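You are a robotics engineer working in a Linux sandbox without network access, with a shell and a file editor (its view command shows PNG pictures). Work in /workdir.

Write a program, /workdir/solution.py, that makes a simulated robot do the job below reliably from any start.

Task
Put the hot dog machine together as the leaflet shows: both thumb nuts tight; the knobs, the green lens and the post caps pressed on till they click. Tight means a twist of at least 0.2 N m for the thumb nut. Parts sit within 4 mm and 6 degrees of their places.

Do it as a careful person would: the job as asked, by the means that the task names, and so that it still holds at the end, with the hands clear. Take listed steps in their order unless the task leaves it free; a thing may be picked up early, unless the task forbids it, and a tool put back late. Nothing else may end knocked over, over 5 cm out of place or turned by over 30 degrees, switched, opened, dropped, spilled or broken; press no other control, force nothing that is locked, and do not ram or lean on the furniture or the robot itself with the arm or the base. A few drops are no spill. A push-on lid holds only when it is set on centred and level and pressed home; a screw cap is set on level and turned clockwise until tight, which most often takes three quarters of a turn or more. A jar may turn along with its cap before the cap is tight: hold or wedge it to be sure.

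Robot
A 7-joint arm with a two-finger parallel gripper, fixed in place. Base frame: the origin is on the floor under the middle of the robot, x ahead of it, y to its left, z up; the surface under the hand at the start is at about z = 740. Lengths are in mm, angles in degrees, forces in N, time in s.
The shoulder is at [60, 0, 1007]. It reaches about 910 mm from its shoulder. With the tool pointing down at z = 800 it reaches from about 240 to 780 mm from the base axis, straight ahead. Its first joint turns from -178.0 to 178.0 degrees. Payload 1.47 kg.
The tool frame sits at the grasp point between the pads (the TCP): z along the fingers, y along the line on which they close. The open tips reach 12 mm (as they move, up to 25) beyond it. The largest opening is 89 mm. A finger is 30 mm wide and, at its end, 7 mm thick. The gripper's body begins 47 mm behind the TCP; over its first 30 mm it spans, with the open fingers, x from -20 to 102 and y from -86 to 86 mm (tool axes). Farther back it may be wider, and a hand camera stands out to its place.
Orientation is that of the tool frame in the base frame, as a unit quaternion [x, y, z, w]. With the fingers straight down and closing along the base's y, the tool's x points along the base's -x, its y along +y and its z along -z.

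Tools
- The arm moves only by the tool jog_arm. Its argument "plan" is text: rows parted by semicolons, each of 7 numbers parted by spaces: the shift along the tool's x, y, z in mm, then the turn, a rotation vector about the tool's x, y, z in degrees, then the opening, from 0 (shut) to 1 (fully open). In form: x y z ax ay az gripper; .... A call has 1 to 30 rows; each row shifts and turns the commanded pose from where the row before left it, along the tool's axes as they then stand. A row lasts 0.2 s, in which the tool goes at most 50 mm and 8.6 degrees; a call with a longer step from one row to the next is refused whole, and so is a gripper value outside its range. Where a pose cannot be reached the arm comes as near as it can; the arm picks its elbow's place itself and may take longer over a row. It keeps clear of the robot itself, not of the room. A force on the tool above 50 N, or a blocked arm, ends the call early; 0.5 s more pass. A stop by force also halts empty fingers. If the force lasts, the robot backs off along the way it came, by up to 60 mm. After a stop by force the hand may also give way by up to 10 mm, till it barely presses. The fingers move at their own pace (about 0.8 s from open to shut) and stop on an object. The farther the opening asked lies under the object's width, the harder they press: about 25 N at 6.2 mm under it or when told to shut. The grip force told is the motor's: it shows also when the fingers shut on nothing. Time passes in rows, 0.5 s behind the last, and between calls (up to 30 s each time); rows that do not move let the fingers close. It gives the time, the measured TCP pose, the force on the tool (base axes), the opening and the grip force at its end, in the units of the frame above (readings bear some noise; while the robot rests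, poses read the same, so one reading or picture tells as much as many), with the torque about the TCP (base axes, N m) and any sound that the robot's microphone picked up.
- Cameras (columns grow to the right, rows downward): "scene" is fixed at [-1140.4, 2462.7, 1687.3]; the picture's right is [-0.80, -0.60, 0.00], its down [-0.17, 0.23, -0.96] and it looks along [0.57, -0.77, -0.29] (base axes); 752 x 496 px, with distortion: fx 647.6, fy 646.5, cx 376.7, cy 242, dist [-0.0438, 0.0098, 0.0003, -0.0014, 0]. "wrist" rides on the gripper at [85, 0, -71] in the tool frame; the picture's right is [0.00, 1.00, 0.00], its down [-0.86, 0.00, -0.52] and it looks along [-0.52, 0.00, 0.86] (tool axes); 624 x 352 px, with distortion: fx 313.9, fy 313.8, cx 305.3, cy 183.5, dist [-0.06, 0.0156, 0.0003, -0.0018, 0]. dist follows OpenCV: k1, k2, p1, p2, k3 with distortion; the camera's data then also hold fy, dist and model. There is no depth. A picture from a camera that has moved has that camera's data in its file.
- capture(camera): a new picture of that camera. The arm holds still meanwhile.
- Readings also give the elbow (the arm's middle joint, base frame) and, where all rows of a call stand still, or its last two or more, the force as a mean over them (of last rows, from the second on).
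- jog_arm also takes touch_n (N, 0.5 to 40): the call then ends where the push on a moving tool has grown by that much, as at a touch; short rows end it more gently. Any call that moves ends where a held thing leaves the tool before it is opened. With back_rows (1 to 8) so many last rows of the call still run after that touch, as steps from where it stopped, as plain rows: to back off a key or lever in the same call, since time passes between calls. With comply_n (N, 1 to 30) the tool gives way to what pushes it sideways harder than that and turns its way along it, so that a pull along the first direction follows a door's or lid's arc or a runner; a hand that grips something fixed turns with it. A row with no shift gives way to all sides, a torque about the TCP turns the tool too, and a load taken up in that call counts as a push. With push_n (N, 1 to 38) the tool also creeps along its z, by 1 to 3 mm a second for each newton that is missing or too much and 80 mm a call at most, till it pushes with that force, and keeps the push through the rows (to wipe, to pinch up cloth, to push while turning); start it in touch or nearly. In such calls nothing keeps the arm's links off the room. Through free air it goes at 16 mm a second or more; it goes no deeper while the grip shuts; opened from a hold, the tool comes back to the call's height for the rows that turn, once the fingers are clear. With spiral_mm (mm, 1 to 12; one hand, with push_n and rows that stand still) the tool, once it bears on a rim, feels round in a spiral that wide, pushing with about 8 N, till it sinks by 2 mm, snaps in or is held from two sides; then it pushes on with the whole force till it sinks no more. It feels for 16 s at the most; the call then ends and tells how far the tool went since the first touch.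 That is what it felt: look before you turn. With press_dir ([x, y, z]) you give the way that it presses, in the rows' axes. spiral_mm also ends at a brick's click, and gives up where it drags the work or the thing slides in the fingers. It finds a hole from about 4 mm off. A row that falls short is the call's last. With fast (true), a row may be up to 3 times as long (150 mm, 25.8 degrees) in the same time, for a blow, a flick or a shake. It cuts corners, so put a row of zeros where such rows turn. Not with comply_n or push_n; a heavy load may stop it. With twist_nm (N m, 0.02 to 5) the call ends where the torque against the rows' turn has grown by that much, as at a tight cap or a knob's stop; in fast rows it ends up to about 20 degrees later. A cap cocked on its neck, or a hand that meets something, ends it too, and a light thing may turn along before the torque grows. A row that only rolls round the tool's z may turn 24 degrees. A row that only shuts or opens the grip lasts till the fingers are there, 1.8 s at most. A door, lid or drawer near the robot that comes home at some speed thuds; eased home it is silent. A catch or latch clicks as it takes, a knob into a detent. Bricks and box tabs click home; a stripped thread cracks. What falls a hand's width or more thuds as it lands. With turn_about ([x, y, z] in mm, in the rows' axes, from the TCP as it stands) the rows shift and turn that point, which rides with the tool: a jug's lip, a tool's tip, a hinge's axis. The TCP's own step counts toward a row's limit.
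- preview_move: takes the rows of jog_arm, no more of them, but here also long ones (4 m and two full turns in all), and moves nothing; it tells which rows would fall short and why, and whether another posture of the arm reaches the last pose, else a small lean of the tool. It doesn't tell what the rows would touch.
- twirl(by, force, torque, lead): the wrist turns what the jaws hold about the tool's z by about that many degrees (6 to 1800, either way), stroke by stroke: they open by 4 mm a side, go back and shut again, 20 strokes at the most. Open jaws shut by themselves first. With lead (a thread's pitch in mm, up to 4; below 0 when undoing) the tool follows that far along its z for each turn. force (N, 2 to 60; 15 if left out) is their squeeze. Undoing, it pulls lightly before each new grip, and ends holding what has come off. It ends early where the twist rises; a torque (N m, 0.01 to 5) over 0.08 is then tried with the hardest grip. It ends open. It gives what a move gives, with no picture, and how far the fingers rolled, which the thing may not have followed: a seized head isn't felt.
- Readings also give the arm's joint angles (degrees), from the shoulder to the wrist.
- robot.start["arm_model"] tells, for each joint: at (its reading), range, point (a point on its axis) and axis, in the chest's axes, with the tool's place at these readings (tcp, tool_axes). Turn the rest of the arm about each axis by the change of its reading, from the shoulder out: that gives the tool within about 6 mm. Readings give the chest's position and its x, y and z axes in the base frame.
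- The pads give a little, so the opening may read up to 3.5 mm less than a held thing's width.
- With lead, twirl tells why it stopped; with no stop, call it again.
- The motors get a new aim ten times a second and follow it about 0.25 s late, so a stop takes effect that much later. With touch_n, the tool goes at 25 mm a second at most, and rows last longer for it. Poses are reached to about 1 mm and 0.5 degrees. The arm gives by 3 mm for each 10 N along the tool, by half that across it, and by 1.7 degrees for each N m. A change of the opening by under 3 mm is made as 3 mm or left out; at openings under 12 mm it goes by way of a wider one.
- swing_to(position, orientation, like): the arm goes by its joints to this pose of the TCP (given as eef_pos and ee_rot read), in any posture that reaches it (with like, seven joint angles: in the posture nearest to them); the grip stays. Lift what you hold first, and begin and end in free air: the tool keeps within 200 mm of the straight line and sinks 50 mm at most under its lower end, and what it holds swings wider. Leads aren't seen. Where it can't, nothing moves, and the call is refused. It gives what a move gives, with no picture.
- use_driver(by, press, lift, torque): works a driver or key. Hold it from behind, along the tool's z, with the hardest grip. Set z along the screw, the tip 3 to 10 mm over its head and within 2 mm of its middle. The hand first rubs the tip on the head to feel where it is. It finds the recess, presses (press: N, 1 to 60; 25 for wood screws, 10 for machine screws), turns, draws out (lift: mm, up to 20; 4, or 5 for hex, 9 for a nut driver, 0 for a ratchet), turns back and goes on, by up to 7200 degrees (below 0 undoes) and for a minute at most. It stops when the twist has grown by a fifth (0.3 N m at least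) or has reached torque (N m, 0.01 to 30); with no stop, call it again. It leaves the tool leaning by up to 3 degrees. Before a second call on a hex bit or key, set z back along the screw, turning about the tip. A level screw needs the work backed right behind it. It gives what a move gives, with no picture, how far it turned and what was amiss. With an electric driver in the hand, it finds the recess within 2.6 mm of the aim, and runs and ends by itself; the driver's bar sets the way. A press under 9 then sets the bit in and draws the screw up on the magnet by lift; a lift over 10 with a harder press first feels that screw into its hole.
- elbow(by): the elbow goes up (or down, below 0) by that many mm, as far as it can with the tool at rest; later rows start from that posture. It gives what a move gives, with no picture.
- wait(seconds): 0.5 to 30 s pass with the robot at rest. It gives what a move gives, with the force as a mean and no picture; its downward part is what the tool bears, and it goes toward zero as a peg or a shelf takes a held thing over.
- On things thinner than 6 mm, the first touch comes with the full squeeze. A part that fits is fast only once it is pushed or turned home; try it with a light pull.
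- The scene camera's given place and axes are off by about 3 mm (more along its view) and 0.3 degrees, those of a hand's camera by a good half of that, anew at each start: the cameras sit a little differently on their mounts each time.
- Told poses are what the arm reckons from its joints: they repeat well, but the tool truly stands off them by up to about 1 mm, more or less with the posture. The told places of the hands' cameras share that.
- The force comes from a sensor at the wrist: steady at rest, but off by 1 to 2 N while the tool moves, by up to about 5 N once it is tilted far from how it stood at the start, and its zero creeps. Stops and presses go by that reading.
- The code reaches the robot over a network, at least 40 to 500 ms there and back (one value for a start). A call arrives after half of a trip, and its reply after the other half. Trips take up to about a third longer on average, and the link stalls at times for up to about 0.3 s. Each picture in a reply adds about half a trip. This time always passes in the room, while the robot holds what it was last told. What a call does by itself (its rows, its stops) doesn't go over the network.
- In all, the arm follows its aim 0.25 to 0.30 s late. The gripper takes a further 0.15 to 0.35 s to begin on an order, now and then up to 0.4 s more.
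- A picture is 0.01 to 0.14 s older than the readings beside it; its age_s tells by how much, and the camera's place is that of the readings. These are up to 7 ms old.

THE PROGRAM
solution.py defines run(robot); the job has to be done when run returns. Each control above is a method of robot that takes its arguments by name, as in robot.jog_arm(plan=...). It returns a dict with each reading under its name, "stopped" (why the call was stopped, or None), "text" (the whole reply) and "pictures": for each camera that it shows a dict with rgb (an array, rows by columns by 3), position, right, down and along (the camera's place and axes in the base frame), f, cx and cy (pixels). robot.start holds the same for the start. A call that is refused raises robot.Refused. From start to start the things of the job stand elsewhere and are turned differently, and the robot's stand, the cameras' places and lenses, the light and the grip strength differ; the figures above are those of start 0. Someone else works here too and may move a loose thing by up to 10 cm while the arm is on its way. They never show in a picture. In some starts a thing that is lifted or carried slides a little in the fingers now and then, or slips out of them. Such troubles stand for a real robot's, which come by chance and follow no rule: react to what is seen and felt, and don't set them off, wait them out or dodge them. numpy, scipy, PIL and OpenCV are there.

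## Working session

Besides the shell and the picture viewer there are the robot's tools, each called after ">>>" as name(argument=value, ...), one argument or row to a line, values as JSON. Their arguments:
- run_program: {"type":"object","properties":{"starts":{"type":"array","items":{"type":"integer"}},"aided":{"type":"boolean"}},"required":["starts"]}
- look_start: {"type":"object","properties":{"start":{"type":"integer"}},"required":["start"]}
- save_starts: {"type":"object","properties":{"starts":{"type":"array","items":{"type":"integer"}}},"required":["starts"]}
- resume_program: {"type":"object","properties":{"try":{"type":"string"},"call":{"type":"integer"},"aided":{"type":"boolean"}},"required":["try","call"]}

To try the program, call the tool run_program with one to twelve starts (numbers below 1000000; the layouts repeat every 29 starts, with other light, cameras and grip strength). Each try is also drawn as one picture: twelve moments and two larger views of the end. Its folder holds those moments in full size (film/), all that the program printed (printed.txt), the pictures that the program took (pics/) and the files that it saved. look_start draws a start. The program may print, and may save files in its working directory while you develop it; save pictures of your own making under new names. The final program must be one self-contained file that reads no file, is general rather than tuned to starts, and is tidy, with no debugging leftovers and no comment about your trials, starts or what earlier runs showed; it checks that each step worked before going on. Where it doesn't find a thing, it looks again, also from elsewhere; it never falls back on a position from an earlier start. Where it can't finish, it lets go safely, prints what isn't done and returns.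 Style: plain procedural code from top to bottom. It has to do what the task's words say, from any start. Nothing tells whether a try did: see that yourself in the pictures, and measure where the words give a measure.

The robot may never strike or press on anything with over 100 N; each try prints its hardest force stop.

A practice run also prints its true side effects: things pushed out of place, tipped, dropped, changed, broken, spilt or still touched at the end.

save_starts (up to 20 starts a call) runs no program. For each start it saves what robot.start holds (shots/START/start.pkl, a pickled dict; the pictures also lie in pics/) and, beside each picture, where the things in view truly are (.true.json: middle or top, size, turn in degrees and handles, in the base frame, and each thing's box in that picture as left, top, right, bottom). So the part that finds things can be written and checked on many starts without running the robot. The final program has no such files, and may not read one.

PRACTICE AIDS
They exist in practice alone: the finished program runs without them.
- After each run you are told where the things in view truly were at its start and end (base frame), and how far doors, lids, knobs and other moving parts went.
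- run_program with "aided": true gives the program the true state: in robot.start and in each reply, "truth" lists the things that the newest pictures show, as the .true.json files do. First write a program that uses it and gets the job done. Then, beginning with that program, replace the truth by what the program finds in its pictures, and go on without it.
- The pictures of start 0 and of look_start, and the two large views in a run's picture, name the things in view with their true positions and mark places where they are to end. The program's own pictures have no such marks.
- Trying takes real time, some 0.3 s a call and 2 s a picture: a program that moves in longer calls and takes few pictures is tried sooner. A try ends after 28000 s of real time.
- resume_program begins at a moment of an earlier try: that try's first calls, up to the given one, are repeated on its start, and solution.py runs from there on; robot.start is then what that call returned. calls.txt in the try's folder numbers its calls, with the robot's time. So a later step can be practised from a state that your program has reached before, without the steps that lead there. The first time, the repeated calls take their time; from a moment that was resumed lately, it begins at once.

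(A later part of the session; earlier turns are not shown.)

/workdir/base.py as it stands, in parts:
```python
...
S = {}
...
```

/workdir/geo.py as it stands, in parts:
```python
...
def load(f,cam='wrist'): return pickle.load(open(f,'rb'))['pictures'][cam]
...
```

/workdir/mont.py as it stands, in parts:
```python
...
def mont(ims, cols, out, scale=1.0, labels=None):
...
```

View /workdir/tmp/a.png

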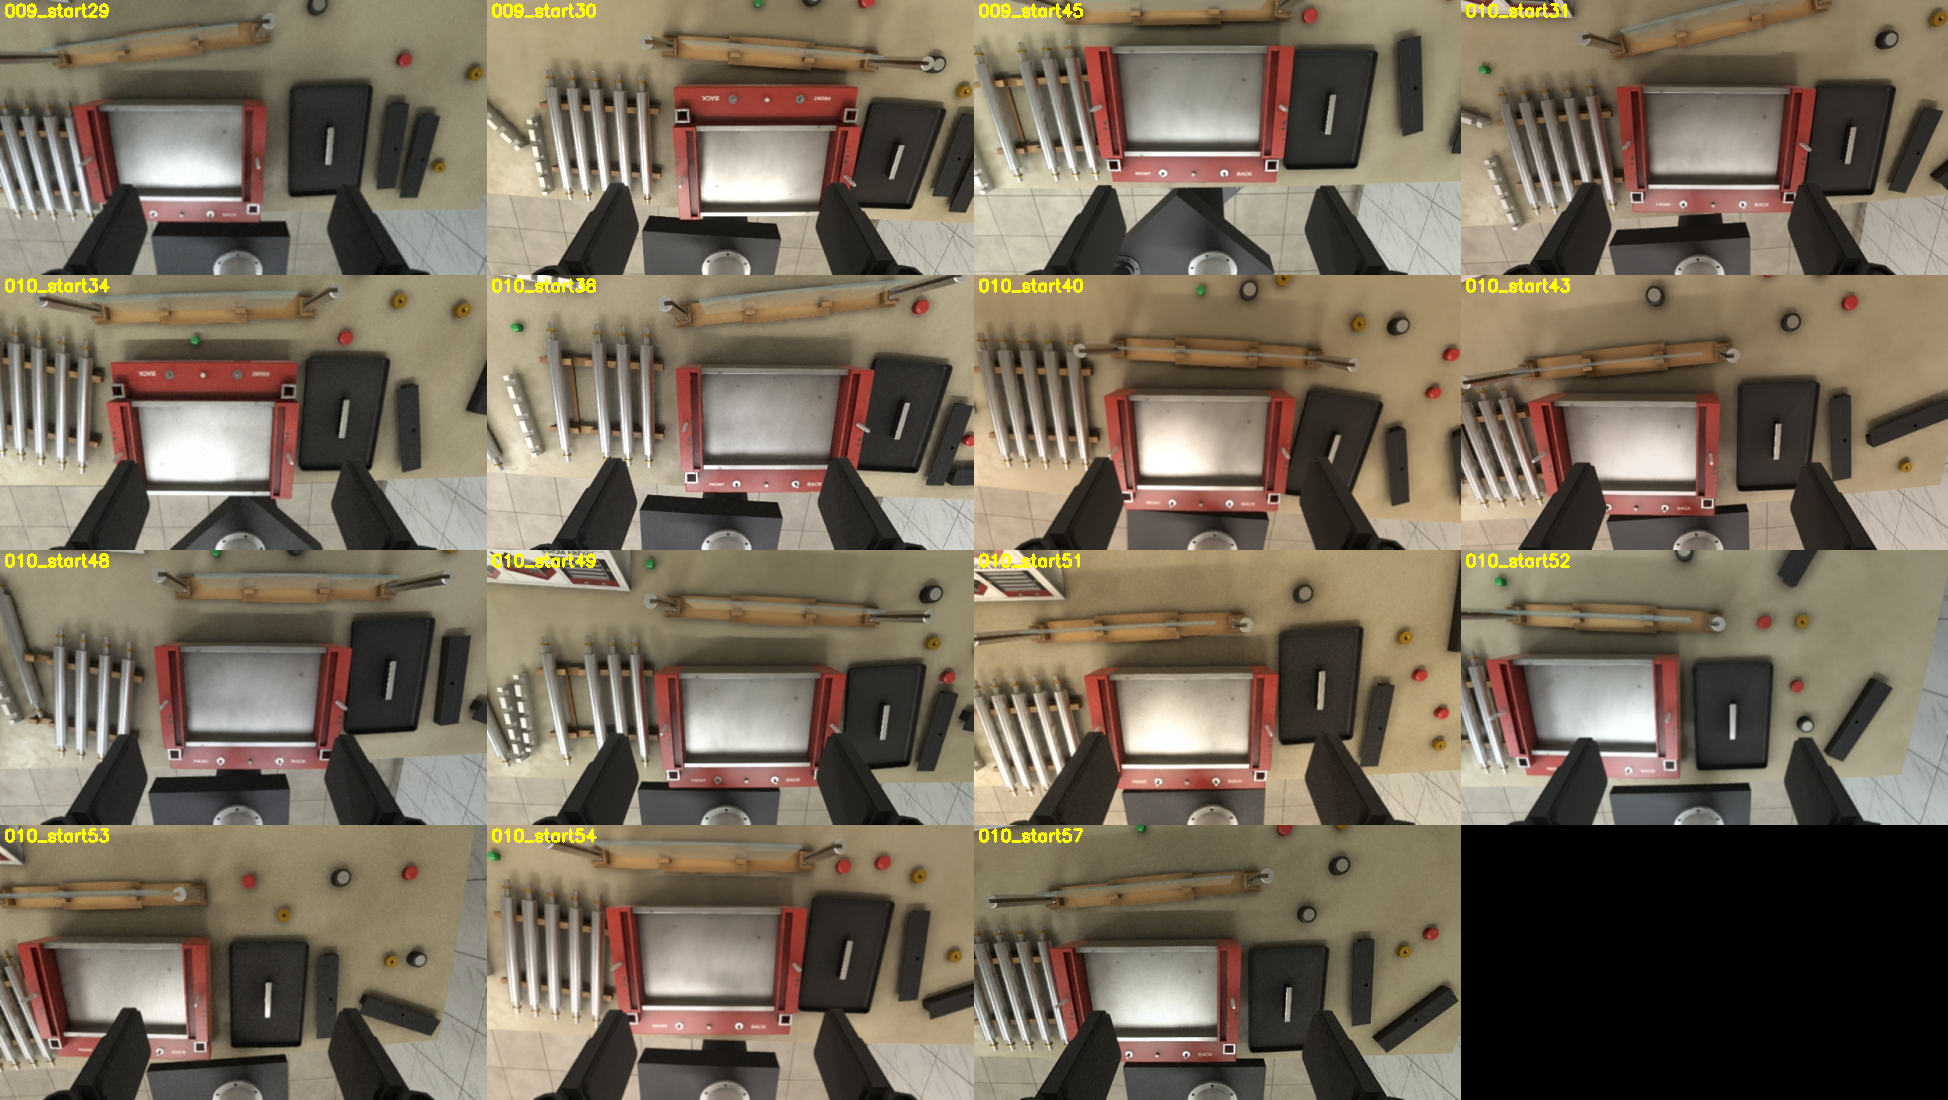

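```bash
cd /workdir && cat > t7.py <<'E'
import pickle,glob,json,numpy as np
from base import *
st=pickle.load(open('shots/0/start.pkl','rb'));S['model']=st['arm_model']
print({k:np.round(v,2).tolist() for k,v in st['arm_model'].items() if not isinstance(v,str)})
for f in sorted(glob.glob('runs/0*_start*/log.pkl')):
    L=pickle.load(open(f,'rb'))['log'];seen={}
    for l in L:
        for t in l['truth'] or []:
            seen[(t['name'],tuple(np.round(np.array(t['centre'][:2])/8)))]=t
    o=[]
    for t in seen.values():
        x,y=t['centre'][:2];r=np.hypot(x-60,y);az=np.degrees(np.arctan2(y,x-60))
        if r>715: o.append('%s r%d az%d yaw%d sz%s'%(t['name'].split()[-1],r,az,t['yaw'],t['size'][:2] if 'ing' in t['name'] or 'roller' in t['name'] else ''))
    print(f.split('/')[1],len(seen),o)
print(L[0]['truth'][0])
E
python t7.py; cat runs/010_start31/calls.txt | head -5; ls runs/010_start31/pics | head -4; cat runs/010_start31/pics/001_wrist.json
```

```text
1 1.0 s jog_arm
2 4.8 s swing_to
3 4.9 s capture
4 7.3 s swing_to
5 7.4 s capture
000_scene.json
000_scene.png
000_wrist.json
000_wrist.pngTraceback (most recent call last):
  File "/workdir/t7.py", line 4, in <module>
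    print({k:np.round(v,2).tolist() for k,v in st['arm_model'].items() if not isinstance(v,str)})
             ~~~~~~~~^^^^^
    return _wrapfunc(a, 'round', decimals=decimals, out=out)
    return _wrapit(obj, method, *args, **kwds)
    result = getattr(arr, method)(*args, **kwds)
numpy._core._exceptions._UFuncOutputCastingError: Cannot cast ufunc 'multiply' output from dtype('float64') to dtype('bool') with casting rule 'same_kind'
cat: runs/010_start31/pics/001_wrist.json: No such file or directory
```

```bash
cd /workdir && sed -i "s/^print({k:np.round.*/print(st['arm_model'])/" t7.py && python t7.py; ls runs/010_start31/pics; cat runs/010_start31/pics/$(ls runs/010_start31/pics | grep json | tail -1)
```

```text
{'at': [-26.91, -1.63, -0.74, 106.58, -0.04, 75.07, 152.35], 'range': [[-175.0, 175.0], [-116.0, 118.0], [-175.0, 175.0], [-3.0, 181.0], [-175.0, 175.0], [-95.0, 178.0], [-175.0, 175.0]], 'point': [[60.0, 0.0, 0.0], [60.0, 0.0, 0.0], [52.6, 3.8, 292.9], [99.0, -20.6, 294.4], [409.9, -183.4, 280.9], [409.9, -183.4, 280.9], [477.2, -218.7, 183.8]], 'axis': [[0.0, 0.0, 1.0], [0.4525, 0.8917, 0.0], [-0.0254, 0.0129, 0.9996], [0.464, 0.8858, 0.0004], [0.8559, -0.4482, -0.258], [0.4639, 0.8859, -0.0003], [-0.0006, -0.0001, -1.0]], 'slides': [False, False, False, False, False, False, False], 'tcp': [477.1, -218.7, 34.0], 'tool_axes': [[-1.0, -0.0003, 0.0006], [-0.0003, 1.0, -0.0001], [-0.0006, -0.0001, -1.0]]}
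009_start29 19 ['strip r783 az63 yaw80 sz[12.0, 176.0]']
009_start30 22 []
009_start45 16 ['roller r750 az99 yaw48 sz[282.0, 24.0]', 'nut r747 az35 yaw28 sz']
010_start31 16 ['nut r752 az-47 yaw34 sz']
010_start34 17 ['strip r742 az12 yaw-138 sz[12.0, 176.0]', 'strip r789 az0 yaw-129 sz[12.0, 176.0]']
010_start38 20 ['knob r721 az-42 yaw52 sz', 'nut r747 az-58 yaw-1 sz']
010_start40 18 []
010_start43 22 ['strip r717 az65 yaw84 sz[12.0, 176.0]']
010_start48 21 ['knob r723 az-49 yaw-22 sz', 'nut r744 az-33 yaw50 sz', 'cap r746 az-17 yaw-149 sz']
010_start49 16 ['knob r814 az-31 yaw42 sz']
010_start51 18 ['cover r728 az-44 yaw95 sz[42.0, 190.0]', 'knob r743 az-30 yaw-38 sz']
010_start52 16 ['strip r764 az65 yaw-92 sz[12.0, 176.0]', 'strip r805 az71 yaw117 sz[12.0, 176.0]']
010_start53 16 ['strip r835 az66 yaw-94 sz[12.0, 176.0]', 'strip r803 az60 yaw-72 sz[12.0, 176.0]']
010_start54 21 ['strip r724 az62 yaw-51 sz[12.0, 176.0]', 'lens r721 az39 yaw-176 sz']
010_start57 22 ['strip r766 az46 yaw14 sz[12.0, 176.0]']
{'name': 'hot dog machine', 'centre': [346.0, 114.0, 800.0], 'size': [330.0, 255.0, 121.0], 'yaw': -90.0, 'tilt': 0, 'foot_top_z': [740.0, 861.0]}
000_scene.json
000_scene.png
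000_wrist.json
000_wrist.png
003_wrist.json
003_wrist.png
006_wrist.json
006_wrist.png
008_wrist.json
008_wrist.png
010_wrist.json
010_wrist.png
013_wrist.json
013_wrist.png
015_wrist.json
015_wrist.png
018_wrist.json
018_wrist.png
020_wrist.json
020_wrist.png
022_wrist.json
022_wrist.png
025_wrist.json
025_wrist.png
028_wrist.json
028_wrist.png
{"position": [396.5, -100.8, 1100.5], "right": [-0.9978, 0.0653, 0.0032], "down": [0.0634, 0.9536, 0.2945], "along": [0.0162, 0.2941, -0.9557], "f": 313.9, "cx": 305.3, "cy": 183.5, "fy": 313.8, "dist": [-0.06, 0.0156, 0.0003, -0.0018, 0], "model": "radial", "age_s": 0.043}
```

```bash
cd /workdir && python -c "
from geo import *; from mont import mont
mont([load('runs/006_start18/%s.pkl'%n)['rgb'] for n in ['post0','post1','pane0','strip0','roll0','cov2']],2,'tmp/a.png',1.5)
import pickle;print(pickle.load(open('tmp/mach.pkl','rb')))"
```

```text
({'x': np.float64(335.88745471295863), 'y': np.float64(-34.46923285854498), 'yaw': np.float64(-87.27785875113945), 'yw': 32.5, 'xo': np.float64(164.69507846389453), 'xs1': np.float64(141.83684049199394), 'xs0': np.float64(128.78343851209425), 'xi': np.float64(125.14234293050681), 'hl': np.float64(94.78136267739313), 'sl': np.float64(88.77977627369539), 'zt': np.float64(85.39029738183056), 'xst': np.float64(150.64983082021052), 'yst': np.float64(32.57812758796317), 'rst': np.float64(3.045346101874259), 'zst': np.float64(120.5537436899421), 'xk': np.float64(59.96261497401128), 'yk': np.float64(-105.51339148454308), 'rw': np.float64(7.785851236901638), 'zp': np.float64(54.198117890151), 'zw': np.float64(57.06489730290312), 'rk': np.float64(2.901701317585125), 'zk': np.float64(68.48058909521603), 'xp': np.float64(147.86038624158843), 'yp': np.float64(-80.45449966311718), 'po': np.float64(12.057760079819644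), 'pi': np.float64(8.528748934652157), 'zs': np.float64(75.42758508347235), 'ri': np.float64(85.29045909467783), 'ro': np.float64(94.86716702861641), 'zr': np.float64(75.05319019737478), 'yf': np.float64(-127.03348740689526), 'zb': np.float64(1.8962656959799555), 'zf': 50, 'rl': np.float64(3.941132799267913), 'zl': np.float64(62.54717304125885)}, array([ 1.51114585, -0.1628921 , -0.67221918,  0.04974429,  0.04735985,
        0.16133593]))
```

View /workdir/tmp/a.png

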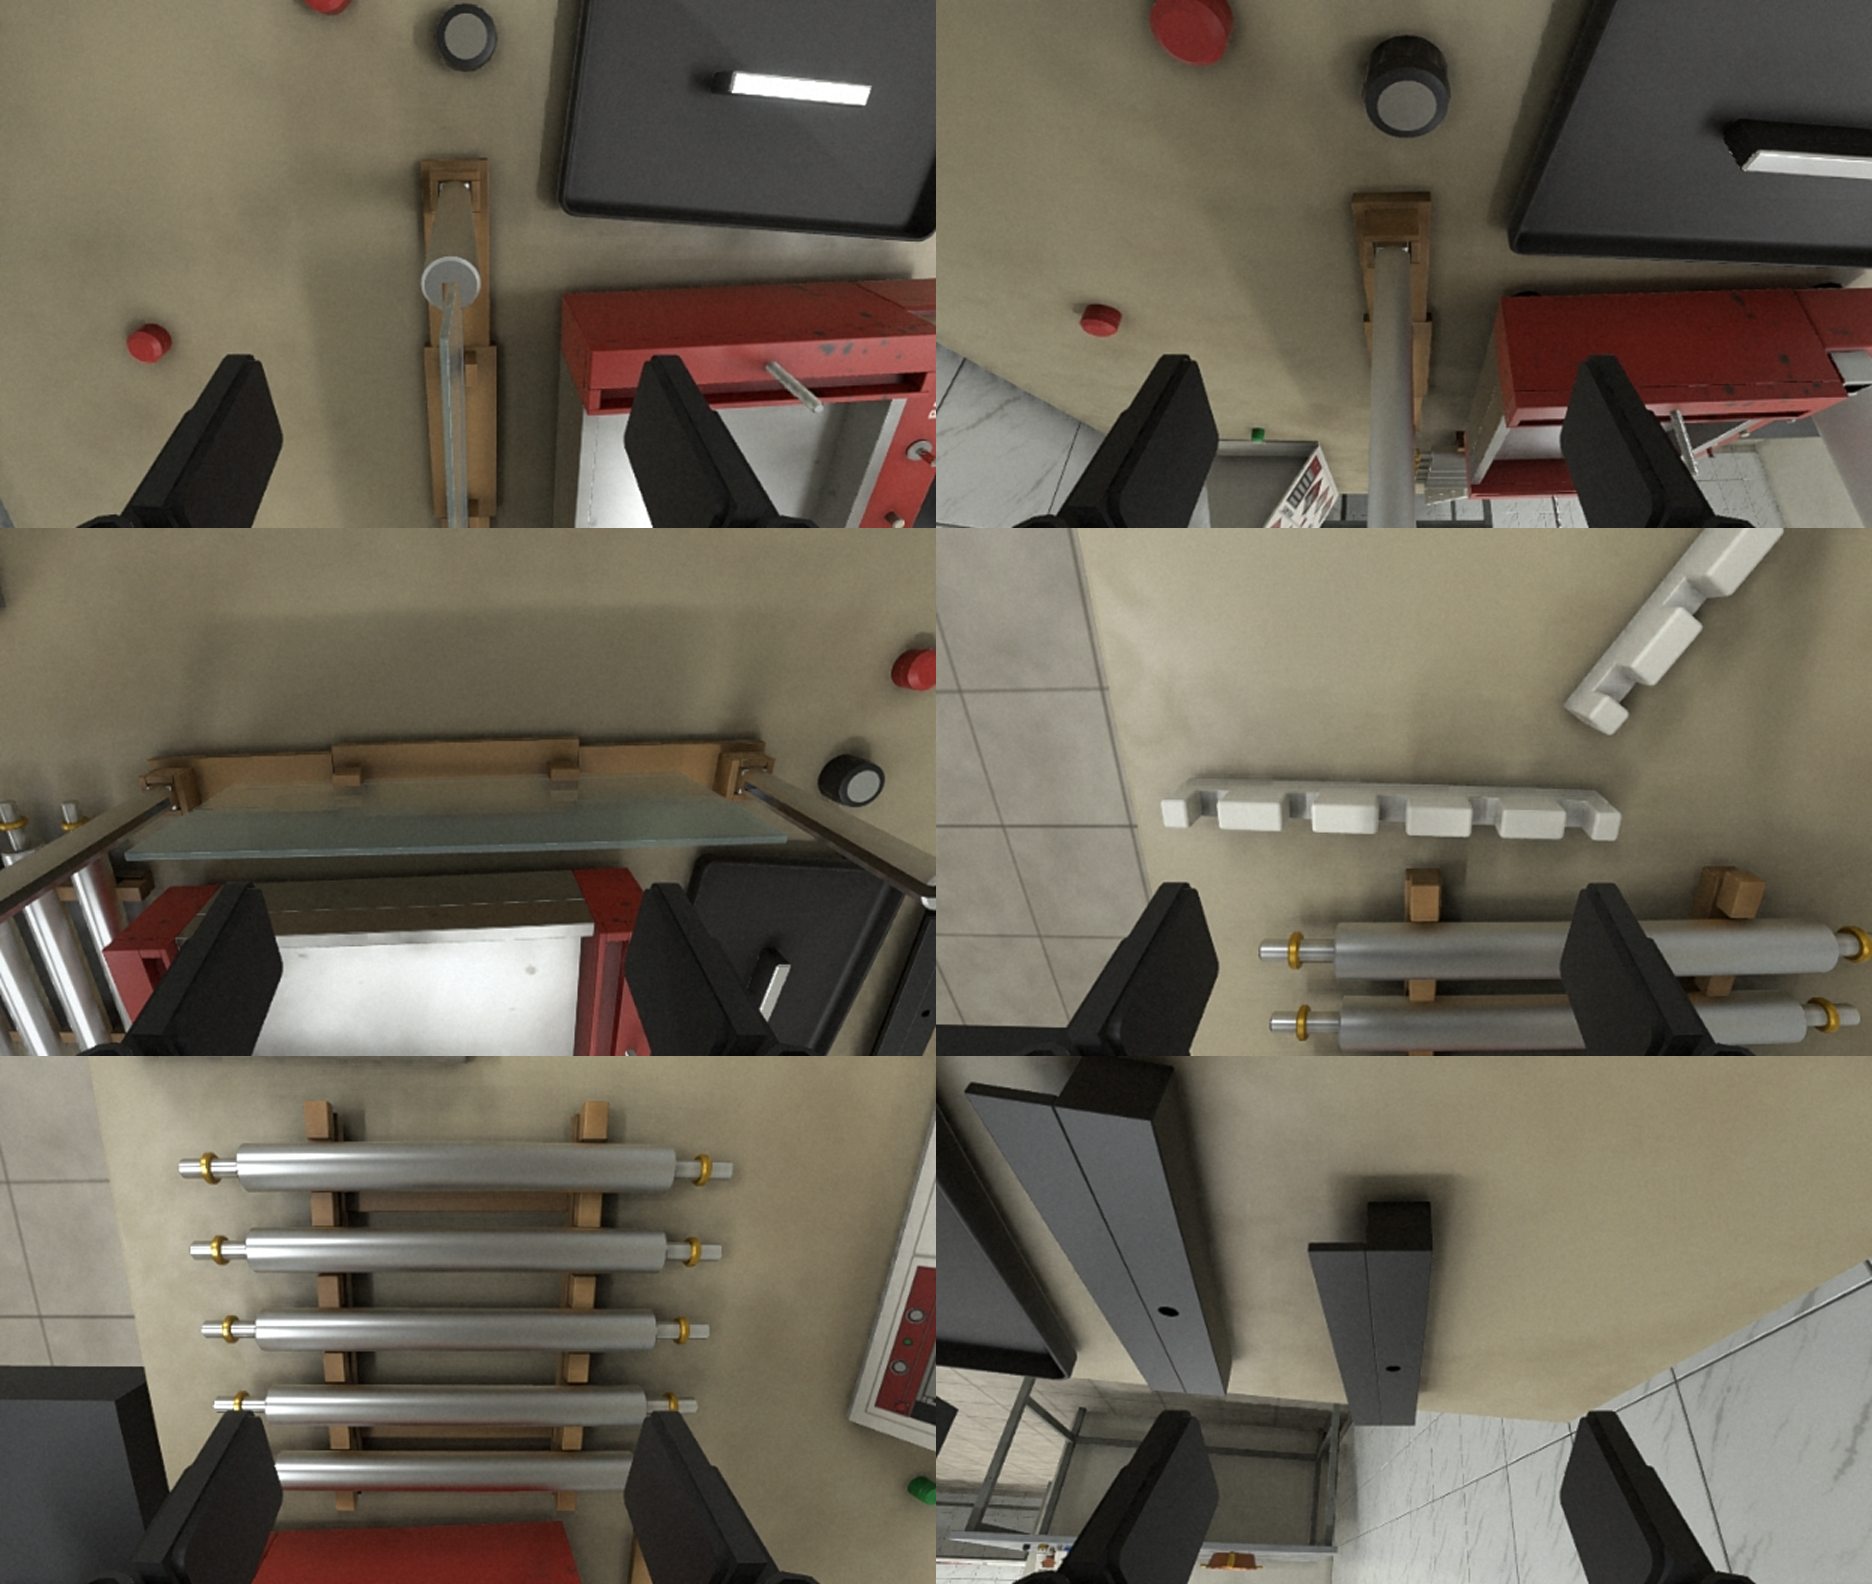

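```bash
cd /workdir && python -c "
from geo import *; from mont import mont
a=load('runs/006_start18/post0.pkl')['rgb'];b=load('runs/006_start18/post1.pkl')['rgb'];c=load('runs/006_start18/pane0.pkl')['rgb']
mont([a[100:220,260:340],b[20:200,270:350],c[130:200,80:160],c[130:200,460:540]],4,'tmp/a.png',5)
mont([load('runs/006_start18/%s.pkl'%n)['rgb'] for n in ['leafA','leafB']],1,'tmp/b.png',2.2)"
```

```text
(no output)
```

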